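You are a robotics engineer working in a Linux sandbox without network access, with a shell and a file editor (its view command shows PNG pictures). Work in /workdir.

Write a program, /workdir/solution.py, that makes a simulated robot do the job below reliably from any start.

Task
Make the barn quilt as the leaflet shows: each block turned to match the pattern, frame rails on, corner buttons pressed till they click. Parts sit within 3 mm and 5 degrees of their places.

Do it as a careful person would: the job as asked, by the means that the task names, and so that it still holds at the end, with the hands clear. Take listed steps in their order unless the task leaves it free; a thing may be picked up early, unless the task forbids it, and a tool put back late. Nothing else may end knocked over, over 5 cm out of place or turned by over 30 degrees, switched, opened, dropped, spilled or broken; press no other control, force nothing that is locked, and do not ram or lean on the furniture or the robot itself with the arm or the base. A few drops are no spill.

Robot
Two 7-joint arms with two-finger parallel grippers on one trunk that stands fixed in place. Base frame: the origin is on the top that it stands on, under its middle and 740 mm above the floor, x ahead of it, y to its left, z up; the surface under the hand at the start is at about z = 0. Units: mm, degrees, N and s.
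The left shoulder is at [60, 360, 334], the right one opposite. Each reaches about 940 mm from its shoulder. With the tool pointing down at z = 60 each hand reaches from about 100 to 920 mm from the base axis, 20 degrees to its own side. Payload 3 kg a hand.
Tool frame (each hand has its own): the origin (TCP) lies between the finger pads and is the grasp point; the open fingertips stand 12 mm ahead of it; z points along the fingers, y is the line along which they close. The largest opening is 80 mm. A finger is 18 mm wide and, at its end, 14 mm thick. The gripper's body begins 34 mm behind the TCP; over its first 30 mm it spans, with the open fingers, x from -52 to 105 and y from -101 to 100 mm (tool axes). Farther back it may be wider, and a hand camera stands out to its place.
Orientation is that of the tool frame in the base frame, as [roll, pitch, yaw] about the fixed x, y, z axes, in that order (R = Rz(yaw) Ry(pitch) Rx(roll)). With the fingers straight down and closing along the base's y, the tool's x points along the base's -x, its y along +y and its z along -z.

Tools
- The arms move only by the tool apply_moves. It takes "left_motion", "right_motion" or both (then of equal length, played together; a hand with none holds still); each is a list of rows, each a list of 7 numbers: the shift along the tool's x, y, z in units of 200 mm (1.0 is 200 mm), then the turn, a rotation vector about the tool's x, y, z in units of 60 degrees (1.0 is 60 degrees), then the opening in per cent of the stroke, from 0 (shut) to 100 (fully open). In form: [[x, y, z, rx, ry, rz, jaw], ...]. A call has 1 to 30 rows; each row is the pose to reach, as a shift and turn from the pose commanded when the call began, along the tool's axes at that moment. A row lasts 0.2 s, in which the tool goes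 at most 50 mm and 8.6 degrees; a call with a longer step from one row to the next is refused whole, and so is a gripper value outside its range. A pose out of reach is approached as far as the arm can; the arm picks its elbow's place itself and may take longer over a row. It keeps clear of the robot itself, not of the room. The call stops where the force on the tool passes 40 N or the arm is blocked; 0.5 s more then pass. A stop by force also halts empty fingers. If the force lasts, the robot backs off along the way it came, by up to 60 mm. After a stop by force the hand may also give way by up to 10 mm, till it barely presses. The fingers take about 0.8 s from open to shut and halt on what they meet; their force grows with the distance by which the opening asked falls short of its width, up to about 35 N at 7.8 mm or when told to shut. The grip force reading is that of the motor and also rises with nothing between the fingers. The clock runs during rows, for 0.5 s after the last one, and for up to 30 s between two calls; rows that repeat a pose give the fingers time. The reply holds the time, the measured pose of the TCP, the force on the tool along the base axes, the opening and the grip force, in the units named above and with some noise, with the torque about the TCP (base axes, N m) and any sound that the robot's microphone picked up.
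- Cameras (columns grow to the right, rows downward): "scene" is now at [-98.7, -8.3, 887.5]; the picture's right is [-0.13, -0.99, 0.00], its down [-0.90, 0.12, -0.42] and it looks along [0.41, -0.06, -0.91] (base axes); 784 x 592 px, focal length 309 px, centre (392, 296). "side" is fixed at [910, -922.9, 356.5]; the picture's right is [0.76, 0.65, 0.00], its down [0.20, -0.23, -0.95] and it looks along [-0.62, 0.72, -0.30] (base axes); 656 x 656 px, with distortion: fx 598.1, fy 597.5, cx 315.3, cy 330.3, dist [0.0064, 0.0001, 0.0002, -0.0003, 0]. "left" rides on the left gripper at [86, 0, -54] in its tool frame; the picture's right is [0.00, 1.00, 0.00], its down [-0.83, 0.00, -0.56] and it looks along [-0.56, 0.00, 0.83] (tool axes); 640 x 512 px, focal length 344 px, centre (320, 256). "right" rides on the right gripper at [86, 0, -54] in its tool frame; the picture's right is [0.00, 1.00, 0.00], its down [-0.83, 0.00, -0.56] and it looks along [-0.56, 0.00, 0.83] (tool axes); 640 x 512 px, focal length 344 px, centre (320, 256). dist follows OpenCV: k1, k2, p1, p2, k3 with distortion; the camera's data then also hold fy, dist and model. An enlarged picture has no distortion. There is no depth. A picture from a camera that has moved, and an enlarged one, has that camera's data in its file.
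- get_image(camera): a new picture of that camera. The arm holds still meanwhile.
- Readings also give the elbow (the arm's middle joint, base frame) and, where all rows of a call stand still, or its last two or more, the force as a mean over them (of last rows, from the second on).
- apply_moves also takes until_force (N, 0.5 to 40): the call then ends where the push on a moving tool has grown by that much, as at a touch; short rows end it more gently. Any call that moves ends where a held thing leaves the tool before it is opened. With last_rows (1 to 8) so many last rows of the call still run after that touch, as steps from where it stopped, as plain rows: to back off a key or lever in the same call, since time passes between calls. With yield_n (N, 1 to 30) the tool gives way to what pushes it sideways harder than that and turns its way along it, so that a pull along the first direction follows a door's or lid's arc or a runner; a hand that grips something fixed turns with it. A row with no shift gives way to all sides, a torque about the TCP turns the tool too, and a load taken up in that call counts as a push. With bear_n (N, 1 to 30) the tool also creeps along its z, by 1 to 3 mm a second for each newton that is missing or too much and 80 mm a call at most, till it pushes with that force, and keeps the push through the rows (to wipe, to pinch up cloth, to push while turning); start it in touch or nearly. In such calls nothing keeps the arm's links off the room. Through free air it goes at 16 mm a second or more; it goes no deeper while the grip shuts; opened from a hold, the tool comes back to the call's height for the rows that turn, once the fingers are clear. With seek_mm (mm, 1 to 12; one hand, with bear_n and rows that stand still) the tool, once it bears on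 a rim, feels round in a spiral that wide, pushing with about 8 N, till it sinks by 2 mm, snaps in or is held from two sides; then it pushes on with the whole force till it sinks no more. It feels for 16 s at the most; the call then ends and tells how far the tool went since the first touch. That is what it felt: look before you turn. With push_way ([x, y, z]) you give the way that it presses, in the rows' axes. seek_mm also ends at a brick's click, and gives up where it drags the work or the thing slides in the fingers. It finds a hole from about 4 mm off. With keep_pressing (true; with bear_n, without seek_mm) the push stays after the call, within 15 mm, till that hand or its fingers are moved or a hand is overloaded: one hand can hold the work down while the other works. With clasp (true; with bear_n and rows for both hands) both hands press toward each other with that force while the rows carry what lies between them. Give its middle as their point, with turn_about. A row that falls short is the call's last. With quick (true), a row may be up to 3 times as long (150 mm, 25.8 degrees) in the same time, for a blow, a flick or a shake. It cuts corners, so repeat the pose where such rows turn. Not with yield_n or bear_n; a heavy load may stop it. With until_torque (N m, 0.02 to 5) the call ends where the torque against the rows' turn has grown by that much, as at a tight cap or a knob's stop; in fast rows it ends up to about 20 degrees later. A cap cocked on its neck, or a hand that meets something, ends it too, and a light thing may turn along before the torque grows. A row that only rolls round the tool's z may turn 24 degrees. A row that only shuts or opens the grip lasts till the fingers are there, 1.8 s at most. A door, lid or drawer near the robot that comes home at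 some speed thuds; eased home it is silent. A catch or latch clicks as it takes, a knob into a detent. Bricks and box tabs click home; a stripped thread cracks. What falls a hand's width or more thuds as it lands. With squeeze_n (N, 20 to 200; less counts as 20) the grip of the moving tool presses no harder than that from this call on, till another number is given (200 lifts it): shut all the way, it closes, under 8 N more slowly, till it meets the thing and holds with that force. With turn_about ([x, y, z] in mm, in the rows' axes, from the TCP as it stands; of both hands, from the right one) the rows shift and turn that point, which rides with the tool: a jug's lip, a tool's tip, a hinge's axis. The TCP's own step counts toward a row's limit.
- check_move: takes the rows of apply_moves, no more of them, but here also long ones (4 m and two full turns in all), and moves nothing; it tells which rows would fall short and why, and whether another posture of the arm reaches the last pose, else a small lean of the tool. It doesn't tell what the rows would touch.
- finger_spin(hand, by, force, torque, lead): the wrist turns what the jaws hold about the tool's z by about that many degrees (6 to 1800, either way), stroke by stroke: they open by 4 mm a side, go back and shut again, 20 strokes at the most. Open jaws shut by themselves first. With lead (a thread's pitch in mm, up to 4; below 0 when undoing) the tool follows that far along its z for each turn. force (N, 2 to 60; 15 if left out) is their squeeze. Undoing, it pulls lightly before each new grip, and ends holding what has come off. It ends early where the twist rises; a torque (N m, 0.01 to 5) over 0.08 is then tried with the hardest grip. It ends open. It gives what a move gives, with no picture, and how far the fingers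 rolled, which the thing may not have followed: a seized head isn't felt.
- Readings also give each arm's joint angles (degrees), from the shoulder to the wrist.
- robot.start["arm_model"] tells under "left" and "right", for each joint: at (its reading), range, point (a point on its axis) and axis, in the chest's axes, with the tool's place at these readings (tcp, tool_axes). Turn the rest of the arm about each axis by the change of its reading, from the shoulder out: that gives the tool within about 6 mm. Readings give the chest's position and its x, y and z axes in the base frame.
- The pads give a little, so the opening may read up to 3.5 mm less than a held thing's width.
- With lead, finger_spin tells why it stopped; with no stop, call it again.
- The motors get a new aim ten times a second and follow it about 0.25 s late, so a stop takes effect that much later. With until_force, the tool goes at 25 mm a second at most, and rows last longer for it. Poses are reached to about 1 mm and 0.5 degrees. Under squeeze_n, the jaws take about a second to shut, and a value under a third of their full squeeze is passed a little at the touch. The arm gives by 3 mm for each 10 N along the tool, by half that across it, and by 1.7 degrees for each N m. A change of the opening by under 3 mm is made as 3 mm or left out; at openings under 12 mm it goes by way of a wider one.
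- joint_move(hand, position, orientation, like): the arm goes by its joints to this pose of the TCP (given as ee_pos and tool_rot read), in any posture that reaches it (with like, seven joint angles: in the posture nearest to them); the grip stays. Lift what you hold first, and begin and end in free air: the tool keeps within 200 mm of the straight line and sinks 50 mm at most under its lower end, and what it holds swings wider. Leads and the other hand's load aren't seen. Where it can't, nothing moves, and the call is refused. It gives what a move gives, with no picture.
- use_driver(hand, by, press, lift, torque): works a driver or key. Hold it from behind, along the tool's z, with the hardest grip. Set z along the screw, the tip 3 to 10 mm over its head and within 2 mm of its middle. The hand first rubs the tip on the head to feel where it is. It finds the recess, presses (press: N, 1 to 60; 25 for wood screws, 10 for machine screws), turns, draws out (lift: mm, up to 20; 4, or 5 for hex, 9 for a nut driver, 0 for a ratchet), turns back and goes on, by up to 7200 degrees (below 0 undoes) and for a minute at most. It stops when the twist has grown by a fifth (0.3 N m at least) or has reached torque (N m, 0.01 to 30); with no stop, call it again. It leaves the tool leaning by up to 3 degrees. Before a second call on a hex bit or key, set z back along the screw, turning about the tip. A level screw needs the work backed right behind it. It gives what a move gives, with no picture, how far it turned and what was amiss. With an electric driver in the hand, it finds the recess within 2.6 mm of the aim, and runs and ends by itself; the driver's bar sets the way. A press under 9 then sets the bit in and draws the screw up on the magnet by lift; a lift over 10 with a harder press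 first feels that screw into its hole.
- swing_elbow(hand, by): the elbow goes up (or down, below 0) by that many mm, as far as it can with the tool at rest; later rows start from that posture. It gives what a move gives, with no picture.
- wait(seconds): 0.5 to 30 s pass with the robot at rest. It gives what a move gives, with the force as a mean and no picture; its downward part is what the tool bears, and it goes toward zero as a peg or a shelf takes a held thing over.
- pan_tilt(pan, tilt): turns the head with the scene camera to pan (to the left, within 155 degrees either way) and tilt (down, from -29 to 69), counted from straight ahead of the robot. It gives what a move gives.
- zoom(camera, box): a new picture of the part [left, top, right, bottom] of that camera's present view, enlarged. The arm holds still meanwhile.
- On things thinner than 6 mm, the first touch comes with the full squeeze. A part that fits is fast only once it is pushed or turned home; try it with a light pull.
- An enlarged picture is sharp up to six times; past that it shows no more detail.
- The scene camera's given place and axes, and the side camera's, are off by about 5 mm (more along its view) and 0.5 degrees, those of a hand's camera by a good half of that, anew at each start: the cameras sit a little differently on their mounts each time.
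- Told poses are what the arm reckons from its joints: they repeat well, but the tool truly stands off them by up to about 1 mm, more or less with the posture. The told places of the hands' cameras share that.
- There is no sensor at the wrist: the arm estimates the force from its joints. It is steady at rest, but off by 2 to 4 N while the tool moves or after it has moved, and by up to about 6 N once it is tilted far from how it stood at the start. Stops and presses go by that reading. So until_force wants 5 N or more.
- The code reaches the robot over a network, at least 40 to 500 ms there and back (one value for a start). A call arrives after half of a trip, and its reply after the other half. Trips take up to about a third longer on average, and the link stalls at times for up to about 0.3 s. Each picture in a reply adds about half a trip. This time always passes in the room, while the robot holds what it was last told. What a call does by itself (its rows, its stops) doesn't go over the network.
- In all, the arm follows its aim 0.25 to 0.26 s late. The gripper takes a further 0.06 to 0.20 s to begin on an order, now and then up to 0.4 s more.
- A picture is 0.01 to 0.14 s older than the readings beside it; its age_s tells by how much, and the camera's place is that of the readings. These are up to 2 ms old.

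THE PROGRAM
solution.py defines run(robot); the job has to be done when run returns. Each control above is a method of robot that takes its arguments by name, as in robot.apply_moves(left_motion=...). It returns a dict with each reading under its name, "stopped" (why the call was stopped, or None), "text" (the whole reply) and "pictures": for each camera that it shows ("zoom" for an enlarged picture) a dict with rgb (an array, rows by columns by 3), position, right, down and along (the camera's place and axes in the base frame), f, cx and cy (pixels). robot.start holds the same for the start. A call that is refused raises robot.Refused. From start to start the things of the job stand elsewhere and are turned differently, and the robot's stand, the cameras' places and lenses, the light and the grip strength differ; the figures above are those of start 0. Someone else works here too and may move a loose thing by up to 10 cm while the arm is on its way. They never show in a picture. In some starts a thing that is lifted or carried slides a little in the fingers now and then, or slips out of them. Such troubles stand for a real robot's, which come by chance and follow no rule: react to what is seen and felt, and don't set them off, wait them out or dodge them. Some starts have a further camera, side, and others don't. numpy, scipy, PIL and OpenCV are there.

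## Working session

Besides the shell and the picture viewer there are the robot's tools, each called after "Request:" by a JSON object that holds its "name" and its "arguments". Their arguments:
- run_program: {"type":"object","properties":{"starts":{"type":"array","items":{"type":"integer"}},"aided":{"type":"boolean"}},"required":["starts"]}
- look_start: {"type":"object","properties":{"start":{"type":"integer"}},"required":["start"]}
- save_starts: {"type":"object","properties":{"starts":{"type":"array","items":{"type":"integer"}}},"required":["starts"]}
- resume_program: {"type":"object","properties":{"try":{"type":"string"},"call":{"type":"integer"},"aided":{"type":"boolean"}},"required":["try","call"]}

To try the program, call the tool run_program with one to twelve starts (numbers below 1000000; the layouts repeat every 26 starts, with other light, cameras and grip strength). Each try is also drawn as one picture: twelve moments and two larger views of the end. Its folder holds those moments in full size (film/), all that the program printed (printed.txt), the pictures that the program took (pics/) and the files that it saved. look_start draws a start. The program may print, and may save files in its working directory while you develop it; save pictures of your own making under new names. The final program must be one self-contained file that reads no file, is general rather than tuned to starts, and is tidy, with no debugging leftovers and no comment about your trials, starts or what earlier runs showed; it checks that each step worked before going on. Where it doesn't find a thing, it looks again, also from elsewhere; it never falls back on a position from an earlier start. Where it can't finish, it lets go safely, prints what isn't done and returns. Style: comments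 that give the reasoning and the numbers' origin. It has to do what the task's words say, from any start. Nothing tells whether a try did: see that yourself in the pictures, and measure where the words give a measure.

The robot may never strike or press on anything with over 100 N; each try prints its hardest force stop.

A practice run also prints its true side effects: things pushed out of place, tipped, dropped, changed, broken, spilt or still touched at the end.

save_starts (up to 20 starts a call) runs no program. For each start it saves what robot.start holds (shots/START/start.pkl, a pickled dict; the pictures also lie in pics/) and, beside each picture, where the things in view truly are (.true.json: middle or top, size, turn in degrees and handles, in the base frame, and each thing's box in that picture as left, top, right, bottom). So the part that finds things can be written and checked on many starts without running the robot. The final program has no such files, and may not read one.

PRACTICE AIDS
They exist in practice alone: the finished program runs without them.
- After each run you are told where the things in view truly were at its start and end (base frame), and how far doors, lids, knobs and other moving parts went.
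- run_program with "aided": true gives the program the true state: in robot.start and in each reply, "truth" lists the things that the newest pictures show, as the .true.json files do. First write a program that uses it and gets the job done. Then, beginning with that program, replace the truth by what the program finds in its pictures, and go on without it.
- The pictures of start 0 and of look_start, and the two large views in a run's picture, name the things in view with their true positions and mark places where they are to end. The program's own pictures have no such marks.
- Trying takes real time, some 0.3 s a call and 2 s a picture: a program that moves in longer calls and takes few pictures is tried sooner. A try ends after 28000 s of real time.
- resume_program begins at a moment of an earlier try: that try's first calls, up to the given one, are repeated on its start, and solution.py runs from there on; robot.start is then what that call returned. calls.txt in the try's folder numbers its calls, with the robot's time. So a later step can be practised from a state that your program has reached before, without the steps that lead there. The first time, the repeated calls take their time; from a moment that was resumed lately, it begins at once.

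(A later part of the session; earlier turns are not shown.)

```bash
cd /workdir; . dev/f.sh; echo 44; python dev/calls.py 016_start44 150-154 158-173 205-213 | cut -c1-250; f 016_start44 205 235; echo 48; python dev/calls.py 016_start48 436-440 455-464 | cut -c1-200;  f 016_start48 436 480; echo 49; python dev/calls.py 016_start49 104-125 | cut -c1-330
```

```text
44
150 apply r 1 273.1 [82.2, 238.8, 127.2] [179 -58 102] [  57   26   28 -124  157  156   45] w 80.0 F [2.3, 0.5, 1.7] 
151 apply r 4 274.9 [82.2, 238.8, 56.8] [179 -57 102] [  60   35   24 -122  159  149   39] w 80.0 F [0.5, 0.4, 2.4] 
153 get_image right
154 check_move right hand would fall short: row 5 (row 5: the arm would meet the robot's body; short by 9.0 mm and 1.0 degrees; another posture of the arm reaches the last pose)
158 get_image right
159 apply r 1 285.4 [82.3, 238.2, 130.1] [179 -57 102] [  57   25   28 -124  157  156   45] w 80.0 F [1.5, -0.6, -0.2] 
160 apply r 4 287.2 [81.8, 236.7, 57.0] [-179  -58  102] [  59   35   24 -122  158  149   40] w 80.0 F [1.1, -1.1, 1.3] 
162 get_image right
163 check_move every row is in reach
164 apply r 8 292.6 [82.8, 236.4, 26.7] [179 -58 102] [  60   39   22 -121  159  146   37] w 80.0 F [0.4, 0.8, 2.2] 
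165 apply r 1 294.7 [82.8, 236.3, 26.8] [179 -58 102] [  60   39   22 -121  159  146   37] w 68.0 F [0.4, 0.7, 2.3] 
166 apply r 22 300.2 [277.8, 126.0, 77.7] [179 -57 107] [  37   26   19 -134  114  140   63] w 68.0 F [1.6, -0.1, -0.2] 
167 apply r 15 304.1 [211.2, 276.0, 76.7] [-179  -58  152] [ 49  46  18 -99  59 124  90] w 68.0 F [2.0, 0.5, 1.4] 
169 get_image right
170 apply r 5 308.4 [217.3, 274.0, 98.7] [  8 -83 -35] [ 36  62  26 -89  69  96  79] w 68.0 F [3.8, 1.7, 0.7] 
171 apply r 15 312.7 [218.0, 275.1, 65.7] [ 11 -84 -38] [ 37  67  25 -85  68  97  78] w 68.0 F [4.5, 1.6, 2.8] the right wrist leant on something, up to 22 N | stops so far: 1 | stopped in row 15 (right hand): the arm was blocked (hand on something o
172 apply r 1 314.1 [217.9, 275.0, 65.7] [ 11 -84 -38] [ 37  67  25 -85  68  97  78] w 79.0 F [4.6, 1.5, 3.0] stops so far: 1
173 apply r 1 315.2 [217.1, 274.6, 95.1] [ 10 -84 -37] [ 35  63  26 -88  68  97  79] w 79.0 F [3.3, 2.1, 1.8] stops so far: 1
205 apply r 1 382.4 [214.4, 269.2, 122.2] [179  12 -69] [  66   30    9 -113    5  152    3] w 69.2 F [0.3, -1.1, 0.7] stops so far: 1
206 apply r 4 384.4 [214.0, 266.9, 52.3] [-179   11  -69] [  67   38    8 -111    4  159    3] w 69.2 F [0.8, -0.6, 0.1] stops so far: 1
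208 get_image right
209 check_move every row is in reach
210 apply r 8 389.9 [214.5, 268.0, 21.3] [179  12 -69] [  66   42    9 -109    4  161    3] w 69.2 F [-1.2, -0.5, 1.9] stops so far: 1
211 apply r 1 392.1 [214.5, 268.0, 21.6] [179  12 -69] [  66   42    9 -109    4  161    3] w 48.5 F [-1.2, -0.4, 2.1] stops so far: 1
212 apply r 22 394.4 [228.4, 219.5, 78.0] [-179   12  -60] [  57   31   15 -121    4  159   -8] w 20.0 F [0.4, 1.4, 1.1] stops so far: 1 | stopped in row 7 (right hand): the held thing left the tool; the commanded pose is now the measured one
213 apply r 1 396.2 [228.1, 219.7, 77.8] [-179   12  -60] [  57   31   14 -121    4  159   -8] w 59.2 F [1.5, 0.8, 0.9] stops so far: 1
[212] 394 s: a part has slipped out of the fingers
[228] worth 0.95 0.93 [(0.99, 1)]
[228] stray blue striped block (array([228.6, 241.6,  -0.1]), 0.53, 104.71)
48
436 get_image right
437 check_move every row is in reach
438 apply r 8 667.8 [208.6, -419.8, 22.6] [ 179  -41 -177] [  -2   13  -10 -167  -12  140   41] w 43.7 F [-3.7, 0.8, -0.8] 
439 apply r 1 668.9 [208.8, -419.9, 22.6] [ 179  -41 -177] [  -2   13  -10 -167  -12  140   41] w 23.5 F [-3.4, 0.8, -0.4] 
440 apply r 16 670.9 [234.9, -454.2, 82.7] [ 180  -41 -177] [  -4    1  -13 -165  -16  125   38] w 0.0 F [-2.9, 0.8, -0.4] stopped in row 7 (right hand): the held thing left the tool; the commanded po
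456 get_image right
457 apply r 1 701.0 [437.0, -514.7, 93.7] [174  -6 -11] [ -32    6    6 -157  -29  170 -121] w 40.0 F [-2.8, -0.5, -1.3] 
458 apply r 14 704.6 [252.2, -439.0, 58.9] [174  -6 -10] [ -24    3  -14 -169 -132  178  -30] w 40.0 F [-0.8, -1.7, -0.5] 
460 get_image right
461 check_move every row is in reach
462 apply r 8 708.8 [251.3, -438.5, 29.1] [174  -6 -11] [ -32   12    0 -164 -149  174   -6] w 40.0 F [-2.7, -0.5, 1.0] 
463 apply r 1 710.1 [251.4, -438.3, 29.0] [174  -6 -11] [ -31   12    0 -164 -147  174   -8] w 22.8 F [-3.1, -0.2, 0.6] 
464 apply r 1 711.2 [251.4, -438.3, 29.0] [174  -6 -11] [ -31   12    0 -164 -147  174   -8] w 33.8 F [-3.2, -0.3, 0.7] 
[440] 671 s: a part has slipped out of the fingers
[453] worth 0.94 0.65 [(0.95, 2), (0.95, 98), (0.95, 82)]
[453] socket 0.23 1.04 84.46
[453] stray frame rail (array([ 223. , -423.5,   19.5]), 84.46, 169.17)
[463] 710 s: the fingers don't hold what they should
[480] worth 0.93 0.76 [(0.98, 2), (0.95, 98), (0.95, 97)]
[480] socket 0.99 1.00 2.26
[480] stray frame rail (array([ 226.6, -433.8,    1. ]), 2.26, -10.64)
49
104 apply r 3 174.2 [135.0, -178.5, 123.7] [ 179  -30 -119] [  61  -17    5 -172    5  125   46] w 68.5 F [-0.1, -0.6, 1.0] 
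105 apply r 1 175.7 [135.0, -178.4, 123.8] [-179  -30 -119] [  61  -16    5 -171    4  124   46] w 29.5 F [-0.3, -0.4, 0.2] 
106 joint r [  28   -3   33 -165  -77  156    9] 180.5 [221.8, -71.0, 98.3] [-177  -27   -8] [  31   -3   31 -164  -77  156    9] w 29.5 F [0.1, 0.0, 1.2] 
107 joint r [  -3   10   61 -158 -159  188  -27] 183.5 [126.3, -105.7, 91.7] [179 -14 110] [  -3   10   61 -158 -158  188  -30] w 29.5 F [-0.1, -1.0, 0.1] 
109 get_image right
110 apply r 1 188.9 [126.4, -105.7, 91.8] [179 -14 109] [  -3   10   60 -158 -157  188  -29] w 68.5 F [-0.1, -1.1, 0.1] 
111 apply r 8 191.2 [41.7, -121.2, 57.6] [180 -15 110] [  15   14   57 -165 -150  174  -24] w 68.5 F [0.2, 1.5, 3.2] 
112 apply r 3 192.7 [112.1, -116.1, 91.8] [-179  -15  110] [ -11   10   72 -160 -162  187  -23] w 68.5 F [-0.3, -0.2, 0.3] 
113 apply r 1 194.2 [112.2, -115.8, 91.9] [-179  -15  110] [ -11    9   72 -160 -162  187  -22] w 29.5 F [1.0, 0.4, 1.0] 
114 joint r [  43   -8   38 -165 -133  195  152] 201.7 [14.7, -114.9, 122.1] [-179   12  -70] [  40   -9   40 -166 -130  195  148] w 29.5 F [-0.7, 0.0, 1.1] 
116 get_image right
117 apply r 1 207.4 [14.5, -114.9, 122.1] [-179   12  -70] [  40   -9   40 -166 -130  195  148] w 68.5 F [-0.7, 0.0, 1.1] 
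118 apply r 4 209.1 [14.2, -115.4, 99.5] [-179   11  -69] [  61   -2   17 -167 -124  188  139] w 68.5 F [1.9, 1.4, 2.0] 
119 apply r 1 210.6 [14.2, -115.4, 99.4] [-180   11  -69] [  61   -2   17 -167 -124  188  139] w 29.5 F [2.0, 1.3, 2.0] 
120 joint r [  83   -3  -16 -169 -126  178   -6] 224.0 [86.7, -113.1, 87.2] [179 -14  65] [  72   -3   -4 -169 -126  178   -6] w 29.5 F [-3.0, 1.3, 2.3] 
122 get_image right
123 apply r 1 233.2 [86.7, -113.0, 87.3] [179 -14  64] [  72   -3   -4 -169 -126  178   -5] w 79.8 F [-3.0, 1.3, 2.3] 
124 apply r 4 234.8 [18.4, -125.6, 52.5] [179 -15  65] [  84    4    5 -167 -132  170   21] w 79.8 F [2.4, -1.5, 2.3] 
```

```bash
cd /workdir; sed -n 1,94p src/b_kit.py; cat src/g_rig.py; grep -n "loadroom" -B12 -A6 dev/sim.py | head -70
```

```text
# ----------------------------------------------------------------------------------- the kit

# The colour classes of pixels.  PALE wood and the BACKGROUND occur only in sketches of a model.
TABLE, WHITE, WOOD, YELLOW, RED, BLUE, GREEN, UNSEEN, PALE, BACKGROUND = range(10)
NEW = UNSEEN + 1      # is added to the class of a pixel that no known thing accounts for

# Sizes are those of models fitted to close pictures of the kit.  Every thing has its origin in
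# the middle of its underside.
BOARD_HALF, BOARD_TOP = 100.0, 12.0
STUD_HALF, STUD_TOP = 13.0, 24.0      # the ribs are as high; both end in a 2 mm chamfer
PITCH, FRAME = 50.0, 87.5             # from stud to stud; from the middle to the ribs and pins
QUILT_TOP = 32.0                      # seated blocks and rails, and the bare pins
QUARTERS = turn(2, np.arange(4) * 90.0)


class Kind:
    """A kind of part: its shape, its colours and the turns that leave it looking the same."""

    def __init__(self, name, colour, half, height, period, white_patch=None):
        self.name, self.colour, self.half, self.height = name, colour, np.array(half), height
        self.period, self.round = period, colour == WHITE
        # Rounded edges are taken as chamfers: 0.5 mm on blocks and rails, about 1 mm on buttons.
        if self.round:
            self.corners = np.r_[circle(half[0], 1.2, height - 2), circle(half[0] - 1.2, 0), circle(half[0] - 0.8, height)]
        else:
            self.corners = np.r_[box_corners(*half, 0.5, height - 0.5), box_corners(*(self.half - 0.5), 0, height)]
        self.patch, self.pieces = None, [(self.corners, colour)]      # convex pieces in the order of painting
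        if white_patch:
            self.patch = np.c_[np.array(white_patch) * self.half, np.full(len(white_patch), height)]
            self.pieces.append((self.patch, WHITE))
        self.top, self.top_colours = self._top_face()
        self.skin, self.normals = self._skin()
        self.foot = self._rim(0.0, -2.0)
        self.turns = turn(2, np.arange(0.0, 360, period))

    def nearest_turn(self, T, other):
        """Of the poses in which the part looks as it does at T, the one most like another pose."""
        spin = yaw_of(inverse(T) @ other)
        return T @ turn(2, spin if self.round else spin - wrap(spin, self.period))

    def _top_face(self):
        counts = (15, 3) if self.half[0] > 2 * self.half[1] else (6, 6)
        axes = [np.linspace(2.5 - h, h - 2.5, n) for h, n in zip(self.half, counts)]
        points = lattice(*axes, [self.height])
        if self.round:
            points = points[np.hypot(points[:, 0], points[:, 1]) < self.half[0] - 1.5]
        points = points[np.abs(self._depth_in_patch(points)) > 2]
        return points, self.colours_at(points)

    def _depth_in_patch(self, points):
        if self.patch is None:
            return np.full(len(points), -np.inf)
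        return np.array([cv2.pointPolygonTest(footprint(self.patch), tuple(p[:2]), True) for p in points])

    def colours_at(self, points):
        return np.where((self._depth_in_patch(points) > 0) & (points[:, 2] == self.height), WHITE, self.colour)

    def _skin(self):
        """Points about 10 mm apart on all faces, out to the edges, and outward normals as long as
        a quarter of their share of area."""
        half, points, normals = np.r_[self.half, self.height / 2], [], []
        spread = [np.linspace(0.6 / h - 1, 1 - 0.6 / h, 2 * max(int(h // 10) + 1, 2)) for h in half]
        for axis, side in itertools.product(range(3), (-1, 1)):
            face = lattice(*spread[:axis], [side], *spread[axis + 1:])
            outward = np.tile(side * np.eye(3)[axis], (len(face), 1))
            if self.round:      # the square is drawn in to a circle
                face[:, :2] *= (np.abs(face[:, :2]).max(1) / np.hypot(face[:, 0], face[:, 1]))[:, None]
                outward = outward if axis == 2 else face * [1, 1, 0]
            points.append((face + [0, 0, 1]) * half)
            normals.append(outward * half.prod() / half[axis] / len(face))
        return np.vstack(points), np.vstack(normals)

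    def _rim(self, z, grow):
        if self.round:
            return circle(self.half[0] + grow, z, sides=12)
        points = lattice(np.linspace(-1, 1, 7), np.linspace(-1, 1, 5), [0])
        points = points[np.abs(points).max(1) == 1]
        return points * [*(self.half + grow), 0] + [0, 0, z]


CENTRE = Kind("yellow block", YELLOW, (24.5, 24.5), 20.0, 90)
STRIPED = Kind("blue striped block", BLUE, (24.5, 24.5), 20.0, 360, [(0, -1), (1, -1), (1, 1), (0, 1)])
TRIANGLE = Kind("red triangle block", RED, (24.5, 24.5), 20.0, 360, [(1, -1), (1, 1), (-1, 1)])
RAIL = Kind("frame rail", GREEN, (74.5, 12.0), 20.0, 180)
BUTTON = Kind("corner button", WHITE, (12.1, 12.1), 31.0, 30)
STEPS = (CENTRE, STRIPED, TRIANGLE, RAIL, BUTTON)     # the leaflet's steps 2 to 6

# The places on the board.  The leaflet's view from above has the blue halves and the red
# corners toward the yellow block, so every white patch (+x, +y of its part) points outward.
PLACES = {CENTRE: [shift(0, 0, BOARD_TOP)],
          STRIPED: list(QUARTERS @ shift(PITCH, 0, BOARD_TOP)),
          TRIANGLE: list(QUARTERS @ shift(PITCH, PITCH, BOARD_TOP)),


# --------------------------------------------------------------------------------- the robot

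ROW_UNITS = np.repeat([200.0, np.radians(60)], 3)
# A move by the joints has to stay near the straight line, so long ones are cut into such pieces.
JOINT_STRIDE = np.array([65, 45, 65, 55, 110, 110, 330])


class Rig:
    """The robot's controls and its latest readings, in the terms of this program."""

    def __init__(self, robot):
        self.robot, self.reading = robot, robot.start
        self.cameras = {name: Camera() for name in ("scene", "left", "right")}
        self.openings = {hand: self.width(hand) for hand in SHOULDERS}
        self.refused = {hand: [] for hand in SHOULDERS}      # poses that the robot would not take
        self.struck = []      # poses at which a hand ran into something; they are never tried again

    def posture(self, hand):
        return np.array(self.reading[hand + "_joint angles"]) * SIGNS[hand] + ZEROS[hand]

    def tool(self, hand):
        angles = self.reading[hand + "_tool_rot"]
        return pose(self.reading[hand + "_ee_pos"], Rotation.from_euler("xyz", angles, degrees=True).as_matrix())

    def width(self, hand):
        return self.reading[hand + "_width"]

    def call(self, control, **arguments):
        try:
            self.reading = control(**arguments)
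        except self.robot.Refused as refusal:
            raise Setback(f"the robot refused: {refusal}") from None

    def rows(self, hand, poses):
        back, jaw = inverse(self.tool(hand)), float(np.clip(100 * self.openings[hand] / STROKE, 0, 100))
        steps = np.array([step_of(back @ T) for T in poses])
        for last, rotation in zip(steps[:, 3:], steps[1:, 3:]):
            if np.linalg.norm(rotation - last) > np.pi:      # past half a turn, keep to the same way round
                rotation *= 1 - 2 * np.pi / np.linalg.norm(rotation)
        return {hand + "_motion": [step.tolist() + [jaw] for step in steps / ROW_UNITS]}

    def move(self, hand, waypoints, opening=None, stride=40.0):
        """Straight through the waypoints, in calls that turn the hand by less than half a turn."""
        if opening is not None:
            self.openings[hand] = opening
        while len(waypoints):
            poses = along(self.tool(hand), waypoints, stride)
            poses, waypoints, expected = poses[:22], poses[22:], self.posture(hand)
            for T in poses:
                expected = reach(hand, [expected], T[None], 6, LOWEST - 2.5, HIGHEST + 2.5)[0][0]
            self.call(self.robot.apply_moves, **self.rows(hand, poses))
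            self.check_slip()
            tool = self.tool(hand)
            if self.reading["stopped"] or np.linalg.norm(tool[:3, 3] - poses[-1][:3, 3]) > 6 or angle_between(tool, poses[-1]) > 4:
                shunned = self.struck if self.reading["stopped"] else self.refused[hand]
                shunned += [min(poses, key=lambda T: pose_distance(T, tool)), poses[-1]]
                raise Setback(f"the {hand} hand fell short of its aim: {self.reading['stopped'] or 'out of reach'}")
            if apart(hand, self.posture(hand), expected) > 80:      # what was planned from here on is no longer safe
                self.refused[hand].append(poses[-1])
                raise Setback(f"the {hand} arm has swung its elbow out of the planned way")

    def check_slip(self):
        if "left the tool" in (self.reading["stopped"] or ""):
            raise Setback("a part has slipped out of the fingers")

    def feel(self, hand, goal, force, stride):
        """Go to a goal unless the push grows by so much on the way; tells whether it did.  The
        arm stops 0.25 s late and gives 3 mm for 10 N, so a touch overshoots by 4 N a mm of stride."""
        poses = between(self.tool(hand), goal, stride)
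        for first in range(0, len(poses), 30):
            self.call(self.robot.apply_moves, **self.rows(hand, poses[first:first + 30]), until_force=force)
            self.check_slip()
            if self.reading["stopped"]:
                return True
        return False

    def seek(self, hand):
        """Bear straight down with 8 N and feel in a spiral of 5 mm for a way to sink."""
        tool = self.tool(hand)
        self.call(self.robot.apply_moves, **self.rows(hand, [tool] * 3), bear_n=8, seek_mm=5, push_way=(-tool[2, :3]).tolist())

    def heard_click(self):
        return bool(re.search("heard:.*(snap|click)", self.reading["text"]))

    def jaws(self, hand, opening):
        self.openings[hand] = opening
        self.call(self.robot.apply_moves, **self.rows(hand, [self.tool(hand)]))
        return self.width(hand)

    def confirm(self, hand, poses):
        """Have the robot's own control try a way in thought; it knows its limits best."""
        poses = poses[:2] + poses[2:-1][::1 + len(poses) // 27] + poses[-1:]
        short = re.search(r"fall short: rows? (\d+)", self.robot.check_move(**self.rows(hand, poses))["text"])
        if short:
            self.refused[hand].append(poses[min(int(short[1]), len(poses)) - 1])
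            raise Setback(f"the {hand} arm can't go the planned way")

    def swing(self, hand, route):
        """Move by the joints through the postures of a route."""
        for goal in route:
            start = self.posture(hand)
            pieces = int((np.abs(goal - start) / JOINT_STRIDE).max()) + 1
            for k in range(pieces):
                self.joint_move(hand, start + (goal - start) * (k + 1) / pieces)

    def joint_move(self, hand, q, halvings=2):
        T = tool_at(hand, q)
        try:
            self.call(self.robot.joint_move, hand=hand, position=T[:3, 3].tolist(), like=((q - ZEROS[hand]) * SIGNS[hand]).tolist(),
                      orientation=Rotation.from_matrix(T[:3, :3]).as_euler("xyz", degrees=True).tolist())
        except Setback:
            if not halvings:
                self.refused[hand].append(T)
                raise
            self.joint_move(hand, (self.posture(hand) + q) / 2, halvings - 1)
            self.joint_move(hand, q, halvings - 1)
        if self.reading["stopped"] or apart(hand, self.posture(hand), q) > 80:
            self.refused[hand].append(self.tool(hand) if self.reading["stopped"] else T)
            raise Setback(f"the {hand} arm did not come to its posture")

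    def view(self, picture, name):
        view = View(picture, self.cameras[name])
        hide_robot(view, {hand: self.posture(hand) for hand in SHOULDERS}, name)
        if name in SHOULDERS:
            hide_fingers(view, self.width(name))
        return view

    def look(self, name):
        """A picture from rest: an arm creeps on by half a millimetre after its move has ended."""
        self.call(self.robot.wait, seconds=0.5)
        return self.view(self.robot.get_image(camera=name)["pictures"][name], name)

    def zoom(self, whole, point, radius):
        """The part of the head camera's view that shows the table within radius of a point."""
        local = whole.local(point)
        size = np.array(whole.labels.shape[::-1])
        half = np.minimum(radius * whole.focal / local[2] * size / size[1], size / 2)
        middle = np.clip(whole.pixels(local), half, size - half)
        box = [int(value) for value in np.r_[middle - half, middle + half]]
        return self.view(self.robot.zoom(camera="scene", box=box)["pictures"]["zoom"], "scene")
```

```bash
cd /workdir; cp -r src dev/src_v5; python - <<'E'
exec(open('/workdir/dev/sub.py').read())
sub('f_plan.py','''        for points in sorted(solids, key=lambda points: points[:, 2].max()):
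            hull = cv2.convexHull(self.cells(points)[:, ::-1].copy())
            self.top = int(round(points[:, 2].max()))
            cv2.fillConvexPoly(self.heights, hull, self.top)
            cv2.polylines(self.heights, [hull], True, self.top, 3)
''','''        for points in sorted(solids, key=lambda points: points[:, 2].max()):
            self.top = int(round(points[:, 2].max()))
            self.draw(points, self.top)

    def draw(self, points, height):
        hull = cv2.convexHull(self.cells(points)[:, ::-1].copy())
        cv2.fillConvexPoly(self.heights, hull, height)
        cv2.polylines(self.heights, [hull], True, height, 3)

    def without(self, points):
        ground = copy.deepcopy(self)
        ground.draw(points, 0)
        return ground
''')
sub('f_plan.py','''def carry_way(motion, ground, q, part, width, grasp, goal):
    """The way of a part to its release over goal, and the last posture; or None.  It is carried
    just above the tallest thing on the table, so that a slip is a short fall; held off its middle,
    it may droop and is carried higher."""
    start, end = part.T @ grasp, goal @ grasp
    height = max(ground.top, QUILT_TOP) + 18 + gap(start, part.T @ shift(z=part.kind.height / 2)) / 2
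    A, B = (shift(z=height - apply(T, part.kind.corners)[:, 2].min()) @ T @ grasp for T in (part.T, goal))
    lift = shift(z=release_lift(ground, end, width))
    load = np.r_[finger_points(width + 10)[::2], apply(inverse(grasp), part.kind.foot)]
    up = motion.follow(q, [between(start, A)], load) or motion.way_out(q, start, load, ground)
    onward = up and motion.carry(up[1], up[0][-1], lift @ B if part.toppled() else B, lift @ end, load)
    return onward and (up[0] + onward[0][1:], onward[1])
''','''def drawing_out(motion, ground, q, part, width, grasp):
    """A part that lies under the brim of a base would catch on it when lifted, so it is first
    drawn out on the level.  Gives what follow gives; the path is empty if there is no need."""
    start, skin = part.T @ grasp, apply(part.T, part.kind.skin)
    if off_bases(skin, 3).min() > 0:
        return [], q
    sides = [side for radius in (10, 20, 30, 45) for side in circle(radius, 1.5, sides=12) if off_bases(skin + side, 5).min() > 0]
    ground, moved = ground.without(part.corners()), np.r_[hand_points(width), apply(inverse(start), skin)]
    ways = [between(start, shift(*side) @ start, 10) for side in sides]
    ways = [way for way in ways if ground.headroom(np.array(way), moved).min() > -3]
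    return motion.follow(q, ways, finger_points(width)[::2]) if ways else None


def carry_way(motion, ground, q, part, width, grasp, goal):
    """The way of a part to its release over goal, and the last posture; or None.  It is carried
    just above the tallest thing on the table, so that a slip is a short fall; held off its middle,
    it may droop and is carried higher."""
    out = drawing_out(motion, ground, q, part, width, grasp)
    if out is None:
        return None
    start, end, corners = ([part.T @ grasp] + out[0])[-1], goal @ grasp, apply(inverse(grasp), part.kind.corners)
    height = max(ground.top, QUILT_TOP) + 18 + gap(part.T @ grasp, part.T @ shift(z=part.kind.height / 2)) / 2
    A, B = (shift(z=height - apply(T, corners)[:, 2].min()) @ T for T in (start, end))
    lift = shift(z=release_lift(ground, end, width))
    load = np.r_[finger_points(width + 10)[::2], apply(inverse(grasp), part.kind.foot)]
    up = motion.follow(out[1], [between(start, A)], load) or motion.way_out(out[1], start, load, ground)
    onward = up and motion.carry(up[1], up[0][-1], lift @ B if part.toppled() else B, lift @ end, load)
    return onward and (out[0] + up[0] + onward[0][1:], onward[1])
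''')
sub('e_room.py','''# To the touch of a hand each arm's base is a cylinder of this size, though it looks slimmer.
''','''# To the touch each arm's base is a cylinder of this size, though it looks slimmer.  Its brim
# overhangs the table, so that a flat part can lie under it.
''')
sub('h_map.py','''def colour_share(view, kind, T, colours):
    """The share of a part's visible top that shows these colours; NaN if little of it is in view."""
    labels = view.labels_at(apply(T, kind.top))
    seen = labels != UNSEEN
    return (labels == colours)[seen].mean() if seen.mean() > 0.3 else np.nan


''','')
sub('d_vision.py','''def find_board(view, board, area):
    """The fit of the board within a convex area, or None; its yaw is taken nearest the last one."""
''','''def colour_share(view, kind, T, colours):
    """The share of a part's visible top that shows these colours; NaN if little of it is in view."""
    labels = view.labels_at(apply(T, kind.top))
    seen = labels != UNSEEN
    return (labels == colours)[seen].mean() if seen.mean() > 0.3 else np.nan


def place_shares(view, board, T):
    """How well each place of a board at pose T shows the colours of its part."""
    return np.array([colour_share(view, place.kind, T @ place.on_board, place.kind.top_colours) for place in board.places])


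def likeliest_quarter(view, board, T):
    """The board is square, so only its filled places tell its quarter turns apart.  Another one
    than that of T is taken if it makes at least two more places look as they should."""
    filled = np.array([place.filled for place in board.places])
    shares = np.array([place_shares(view, board, U) for U in T @ QUARTERS])
    wrong = np.where(filled, shares < 0.35, shares > 0.35).sum(1)
    return T @ QUARTERS[np.argmin(wrong - [1.5, 0, 0, 0])]


def find_board(view, board, area):
    """The fit of the board within a convex area, or None."""
''')
sub('d_vision.py','''    guess = flat(*centres[k, :2], yaws[k])
    in_view =''','''    guess = likeliest_quarter(view, board, flat(*centres[k, :2], yaws[k]))
    in_view =''')
sub('h_map.py','if best and gap(best.T, board.T) > 4:','if best and (gap(best.T, board.T) > 4 or angle_between(best.T, board.T) > 3):')
sub('i_job.py','''        shares = [colour_share(view, place.kind, T @ place.on_board, place.kind.top_colours) for place in board.places]
''','''        shares = place_shares(view, board, T)
''')
sub('i_job.py','''        self.blocked = self.holding.place
''','''        self.blocked, self.map.stale = self.holding.place, True
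''')
sub('i_job.py','''        way = along(rig.tool(hand), [grip] + plan.way, 20)
        if not self.motion(hand, True).follow(rig.posture(hand), [way], finger_points(plan.width)[::2]):
''','''        if not self.can_follow(plan, [grip] + plan.way):
''')
sub('i_job.py','''    def gripping(self):
''','''    def can_follow(self, plan, waypoints):
        path = along(self.rig.tool(plan.hand), waypoints, 20)
        return bool(self.motion(plan.hand, True).follow(self.rig.posture(plan.hand), [path], finger_points(plan.width)[::2]))

    def check_turn(self, *waypoints):
        """To make up for a part that has turned in the fingers, the hand leaves its planned way."""
        if angle_between(self.rig.tool(self.holding.hand), waypoints[-1]) > 5 and not self.can_follow(self.holding, waypoints):
            raise Setback("the part has turned too far in the fingers")

    def gripping(self):
''')
sub('i_job.py','''        rig.move(plan.hand, [shift(z=OVER_QUILT) @ end])
''','''        self.check_turn(shift(z=OVER_QUILT) @ end, end)
        rig.move(plan.hand, [shift(z=OVER_QUILT) @ end])
''')
sub('i_job.py','''            touched = miss.max() > 0.5''','''            self.check_turn(above @ plan.grasp, shift(z=QUILT_TOP - OVER_QUILT - 8) @ above @ plan.grasp)
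            touched = miss.max() > 0.5''')
E
grep -n "loadroom\|def check\|def place\|held" dev/sim.py | head -50
```

```text
(no output)
```

```bash
cd /workdir; python - <<'E'
exec(open('/workdir/dev/sub.py').read())
sub('i_job.py','self.check_turn(above @ plan.grasp, shift(z=QUILT_TOP - OVER_QUILT - 8) @ above @ plan.grasp)','self.check_turn(above @ plan.grasp)')
E
grep -ln "loadroom" dev/*.py; grep -n "loadroom" -B22 -A12 dev/fake.py
```

```text
dev/diag.py
```

```bash
cd /workdir; sed -n 1,60p dev/sim.py | cut -c1-200; wc -l dev/sim.py dev/fake*.py; grep -n "def \|class " dev/fake*.py
```

```text
import os;os.environ['OMP_NUM_THREADS']=os.environ['OPENBLAS_NUM_THREADS']='1'
exec(open('/workdir/dev/load.py').read());exec(open('/workdir/dev/world.py').read());exec(open('/workdir/dev/diag.py').read());exec(open('/workdir/dev/fake.py').read())
import io,contextlib,traceback,copy
cv2.setNumThreads(1)
if os.path.exists('/workdir/dev/troubles.py'): exec(open('/workdir/dev/troubles.py').read())
_step=Job.step
def snap(i,n): return pickle.load(open(f'/workdir/dev/sim/{i}_{n}.pkl','rb'))
def one(i,seed=0,trouble=None):
    f=Fake(i,seed,trouble);out=io.StringIO();t0=time.time();n=[0]
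    f.start=dict(f.start,pictures={'scene':f.start['pictures']['scene']})
    for x in glob.glob(f'/workdir/dev/sim/{i}_*.pkl'): os.remove(x)
    def step(job,*a):
        n[0]+=1;print('STEP',n[0]);last,f.last=f.last,None;pickle.dump((job,a),open(f'/workdir/dev/sim/{i}_{n[0]}.pkl','wb'));f.last=last
        if n[0]>60: raise RuntimeError('too many steps')
        return _step(job,*a)
    Job.step=step
    with contextlib.redirect_stdout(out):
        try: run(f)
        except Exception: traceback.print_exc(file=out);cv2.imwrite(f'/workdir/dev/sim/{i}.png',f.last[:,:,::-1]) if f.last is not None else 0
    Job.step=_step
    open(f'/workdir/dev/sim/{i}.txt','w').write(out.getvalue());L=out.getvalue().splitlines();notes=[];k=0
    for l in L:
        if l.startswith('STEP'): k=l[5:]
        elif re.match(r'\d+ s: ',l) and 'is in place' not in l and 'finished' not in l:
            m=l.split(': ',1)[1];a=re.match(r'the (\w)\w+ hand has set a (\w)',m)
            m=a[1].upper()+a[2] if a else 'SLIDE' if 'is slid' in m else f'#{k} '+m.replace('the ','')[:34]
            if not notes or a or notes[-1].split(' ',1)[-1]!=m.split(' ',1)[-1]: notes.append(m)
    print(i,'OK' if not f.board.open_places() and 'Traceback' not in out.getvalue() else f'FAIL{17-len(f.board.open_places())}',f't={f.t:.0f} cpu={time.time()-t0:.0f} e={max([x for x in f.log if not i
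if __name__=='__main__':
    os.makedirs('/workdir/dev/sim',exist_ok=True)
    for i in sys.argv[1:]: one(int(i),int(os.environ.get('SEED',0)),Trouble(int(i)+100*int(os.environ.get('SEED',0))) if os.environ.get('TROUBLE') else None)
   31 dev/sim.py
  169 dev/fake.py
  200 total
4:class FakeRefused(Exception): pass
5:def _faces(P):
10:def faces(P):
14:class Fake:
16:    def __init__(s,i,seed=0,trouble=None):
21:    def col(s,c,g): a,b=HUES[c,:2]+s.hue;return np.clip(np.array([np.exp(a),1,np.exp(b)])*(g+6)-6,0,255)
22:    def reading(s,stopped=None,text=''):
27:    def solids(s,without=None): return [apply(s.board.T,P) for P in s.board.solids()]*(without is not s.board)+[p.corners() for p in s.parts if p is not without]
28:    def hit(s,h,T):
41:    def place_of(s,kind,U,tol):
45:    def watch(s,h):
48:    def setq(s,h,q):
55:    def jaw(s,h,w):
70:    def drop(s,h):
80:    def poses(s,kw):
83:    def ik(s,h,q,T):
88:    def apply_moves(s,until_force=None,bear_n=None,seek_mm=None,push_way=None,**kw):
107:    def check_move(s,**kw):
115:    def joint_move(s,hand,position,orientation,like):
122:    def wait(s,seconds): s.t+=seconds+.2;return s.reading()
123:    def pan_tilt(s,pan,tilt):
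125:    def get_image(s,camera):
130:    def zoom(s,camera,box):
133:    def render(s,p,name,shape):
136:        def poly(P,col):
146:        def solid(U,P,cl,g,side=.72):
153:        def part(k,U):
```

```bash
cd /workdir; sed -n 45,54p dev/fake.py | cut -c1-260; python - <<'E'
s=open('/workdir/dev/fake.py').read()
s=s.replace("    def watch(s,h):\n","    def watch(s,h):\n        hp=getattr(s,'held',{}).get(h)\n        if hp and hasattr(hp[0],'kind'):\n            P=apply(hp[0].T,hp[0].kind.skin);P=P[P[:,2]>25]\n            if len(P) and off_bases(P,-3).min()<0: s.log.append('HOOK')\n",1)
open('/tmp/fake_new.py','w').write(s)
E
grep -n "held" dev/fake.py | cut -c1-220
```

```text
    def watch(s,h):
        m=Motion(h,s.room,s.q[OTHER[h]],[]);c=m.gaps(s.q[h],finger_points(s.w[h])).min()
        if c<s.minclear[0] and s.t>8: s.minclear=(round(float(c),1),round(s.t),why(m,s.q[h],finger_points(s.w[h])),[f.name for f in traceback.extract_stack()[-6:-1]],np.int32(s.q[h]).tolist(),np.int32(s.q[OTHER[h]]).tolist())
    def setq(s,h,q):
        s.q[h]=q
        if s.held[h]:
            th,G=s.held[h];th.T=tool_at(h,q)@G
            if th is s.board:
                th.T=levelled(th.T)
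                if any(overlap(p.corners(),apply(th.T,SLAB))>0 for p in s.parts): s.log.append('board shoves a part')
18:        s.q=postures(s.start);s.w={h:80. for h in s.q};s.held={h:None for h in s.q};s.t=0;s.head=s.start['pictures']['scene'];s.log=[];s.calls=0;s.pics=0;s.trouble=trouble;s.minclear=(99,None)
30:        th=s.held[h] and s.held[h][0];P=apply(T,np.r_[finger_points(s.w[h]),HAND_UNDERSIDE]);deep=max(-P[:,2].min(),-off_bases(P[:62],-1).min())
32:            U=T@s.held[h][1];pl=s.place_of(th.kind,U,2.2)
50:        if s.held[h]:
51:            th,G=s.held[h];th.T=tool_at(h,q)@G
57:        if s.held[h]:
66:                    s.held[h]=(p,L);s.w[h]=67.5 if dg else 2*p.kind.half[1]-.6;return
68:            if apply(T,finger_points(0))[:,2].min()<22 and np.abs(b[:2,3]).max()<60 and w<26: s.held[h]=(s.board,inverse(b));s.w[h]=25.4;return
71:        th=s.held[h][0];s.held[h]=None
95:            if len(P)==1 or abs(w-s.w[h])>1 and not s.held[h]: s.jaw(h,w)
96:            if s.trouble and s.trouble(s,h): return s.reading('the held thing left the tool')
168:            for sd in (1,-1): poly(apply(F[8],(lattice((-9,9),(0,14),(-8,-4 if s.held[h] else 12))+[0,s.w[h]/2,0])*[1,sd,1]),(30,30,32))
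```

```bash
cd /workdir; python - <<'E'
s=open('/workdir/dev/fake.py').read()
s=s.replace("            th,G=s.held[h];th.T=tool_at(h,q)@G\n","            th,G=s.held[h];th.T=tool_at(h,q)@G\n            if th is not s.board:\n                P=apply(th.T,th.kind.skin);P=P[P[:,2]>25]\n                if len(P) and off_bases(P,-1).min()<0 and 'HOOK' not in s.log: s.log.append('HOOK')\n",1)
open('/workdir/dev/fake.py','w').write(s)
E
bash dev/build.sh; bash dev/par.sh 17 3 18 7 22 10 6 15
```

```text
2491 solution.py
17 OK t=639 cpu=50 e=0.6   SLIDE, Rb, Rf 
3 OK t=644 cpu=52 e=1.7   SLIDE, Rb, Rf 
18 OK t=634 cpu=49 e=1.3  ['corners'] Rb, Rf 
7 OK t=583 cpu=48 e=0.6   Rb 
10 OK t=699 cpu=65 e=0.4   Rb, Rr, Rr, SLIDE, Rf 
22 OK t=718 cpu=67 e=0.9  ['HOOK'] Rr, Rb, Rr, SLIDE, Rr, Rf 
6 OK t=644 cpu=62 e=0.8   Rc, SLIDE, #15 right arm does not stand as planne, Rf 
15 OK t=773 cpu=81 e=0.6   Ry, Rr, Rr, SLIDE, Rb, #18 right arm does not stand as planne, Rf 
```

```bash
cd /workdir; sed -i "s/and 'HOOK' not in s.log: s.log.append('HOOK')/and 'HOOK' not in s.log: s.log.append('HOOK');print('HOOK',th.kind.name,th.T[:3,3],yaw_of(th.T),off_bases(P,0).min())/" dev/fake.py; bash dev/par.sh 22; grep -B3 -A3 HOOK dev/sim/22.txt | cut -c1-200; cat > /tmp/t20.py <<'E'
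exec(open('/workdir/dev/sim.py').read().split("if __name__")[0])
np.set_printoptions(suppress=True,precision=1,linewidth=200)
for i,n in ((6,15),(15,18)):
    job,a=snap(i,n)
    cf=Handler.can_follow
    def can(self,plan,wp):
        r=cf(self,plan,wp)
        if not r:
            print(i,'q',self.rig.posture(plan.hand),'n',len(wp));m=self.motion(plan.hand,True);q=self.rig.posture(plan.hand)
            for T in along(self.rig.tool(plan.hand),wp,20)[:14]:
                q1,ok=reach(plan.hand,[q],T[None],6,LOWEST-2,HIGHEST+2);q=q1[0];print(T[:3,3],ok,np.int32(q),why(m,q,finger_points(plan.width)[::2]))
        return r
    Handler.can_follow=can
    try: job.step(*a)
    except Setback as e: print(e)
    Handler.can_follow=cf
E
python /tmp/t20.py | cut -c1-200
```

```text
22 OK t=718 cpu=63 e=0.9  ['HOOK'] Rr, Rb, Rr, SLIDE, Rr, Rf 
share 1.0
526 s: a frame rail is in place
STEP 18
HOOK frame rail [ 201.67 -437.43   15.52] 2.1834210478370424 -4.095229428487812
held counts 62 62 76 [-0.05  0.01  0.03  0.01  0.12  0.  ]
548 s: the right hand has set a frame rail aside
STEP 19
6 q [  97.7   79.6  -72.6 -169.3   77.7   90.8  -19. ] n 22
[ 210.7 -435.9   42.9] [ True] [  96   79  -69 -168   80   92  -19] {'keepl': (4, [161, -432, 142])}
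[ 210.7 -435.9   27.9] [ True] [  94   79  -65 -167   83   93  -19] {}
[ 218.2 -435.9   28.3] [ True] [  94   79  -66 -166   82   93  -19] {}
[ 225.7 -435.9   28.6] [ True] [  93   80  -66 -165   82   92  -18] {}
[ 233.2 -435.9   29. ] [ True] [  92   80  -67 -163   81   92  -18] {}
[ 240.7 -435.9   29.4] [ True] [  91   81  -68 -162   80   92  -18] {}
[ 240.7 -435.9   43.6] [ True] [  92   80  -70 -163   78   91  -18] {}
[ 240.7 -435.9   57.7] [ True] [  93   80  -73 -164   75   90  -18] {}
[ 240.7 -435.9   71.9] [ True] [  94   80  -77 -165   73   89  -18] {}
[ 240.7 -435.9   86.1] [ True] [  95   81  -80 -165   70   87  -18] {}
[ 251.  -432.6   86.1] [ True] [  96   81  -80 -164   69   88  -19] {}
[ 261.3 -429.4   86.1] [ True] [  97   81  -80 -163   69   89  -21] {}
[ 271.5 -424.9   86.1] [ True] [  98   81  -79 -161   68   89  -22] {}
[ 281.8 -420.4   86.1] [ True] [  99   81  -79 -160   68   90  -23] {}
the right arm does not stand as planned
15 q [ 101.3   81.9  -71.6 -169.3   78.6   90.2  -22.4] n 20
[ 213.9 -434.3   42.9] [ True] [ 100   81  -68 -168   81   91  -22] {}
[ 213.9 -434.2   27.9] [ True] [  98   81  -64 -167   84   92  -22] {}
[ 220.7 -434.4   28.4] [ True] [  97   82  -65 -166   83   92  -22] {}
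[ 227.4 -434.4   28.9] [ True] [  97   82  -66 -165   83   92  -22] {}
[ 234.1 -434.4   29.4] [ True] [  96   82  -66 -164   82   91  -22] {}
[ 234.1 -434.4   43.6] [ True] [  97   82  -69 -165   79   90  -22] {}
[ 234.1 -434.4   57.7] [ True] [  98   82  -72 -166   77   89  -22] {}
[ 234.1 -434.4   71.9] [ True] [  99   83  -75 -166   74   88  -22] {}
[ 234.1 -434.4   86.1] [ True] [ 100   83  -78 -167   71   87  -22] {}
[ 244.7 -429.8   86.1] [ True] [ 101   83  -79 -165   71   87  -23] {}
[ 255.3 -425.2   86.1] [ True] [ 101   83  -79 -164   70   88  -23] {}
[ 265.8 -419.1   86.1] [ True] [ 102   83  -79 -163   70   88  -24] {}
[ 276.2 -413.    86.1] [ True] [ 103   84  -79 -161   69   88  -24] {}
[ 286.2 -405.4   86.1] [ True] [ 103   84  -79 -160   69   89  -25] {'room': (0, [51, -30, 296])}
the right arm does not stand as planned
```

```bash
cd /workdir; cat > /tmp/t21.py <<'E'
exec(open('/workdir/dev/sim.py').read().split("if __name__")[0])
np.set_printoptions(suppress=True,precision=1,linewidth=200)
job,a=snap(22,18)
c=Handler.carry
def carry(self,way):
    print(self.holding.thing.T[:3,3],yaw_of(self.holding.thing.T),self.rig.tool(self.holding.hand)[:3,3],[T[:3,3] for T in way[:8]]);c(self,way)
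Handler.carry=carry
job.step(*a)
E
python /tmp/t21.py | cut -c1-500; grep -n -A6 "^def circle" src/a_base.py
```

```text
[ 208.8 -419.5    0. ] 2.2198646771259845 [ 225.1 -418.9   23.4] [array([ 228.5, -424.7,   23.9]), array([ 231.8, -430.5,   24.4]), array([ 235.2, -436.2,   24.9]), array([ 235.2, -436.2,   53.3]), array([ 235.2, -436.2,   81.6]), array([ 246.8, -462.3,   81.6]), array([ 254.9, -491.1,   81.6]), array([ 259.3, -522. ,   81.6])]
HOOK frame rail [ 201.7 -437.4   15.5] 2.1834210478370424 -4.095229428487812
held counts 62 62 76 [-0.   0.   0.   0.   0.1  0. ]
548 s: the right hand has set a frame rail aside
120:def circle(radius, *heights, sides=20):
121-    angle = np.linspace(0, 2 * np.pi, sides, endpoint=False)
122-    return np.vstack([np.c_[radius * np.cos(angle), radius * np.sin(angle), np.full(sides, z)]
123-                      for z in heights])
```

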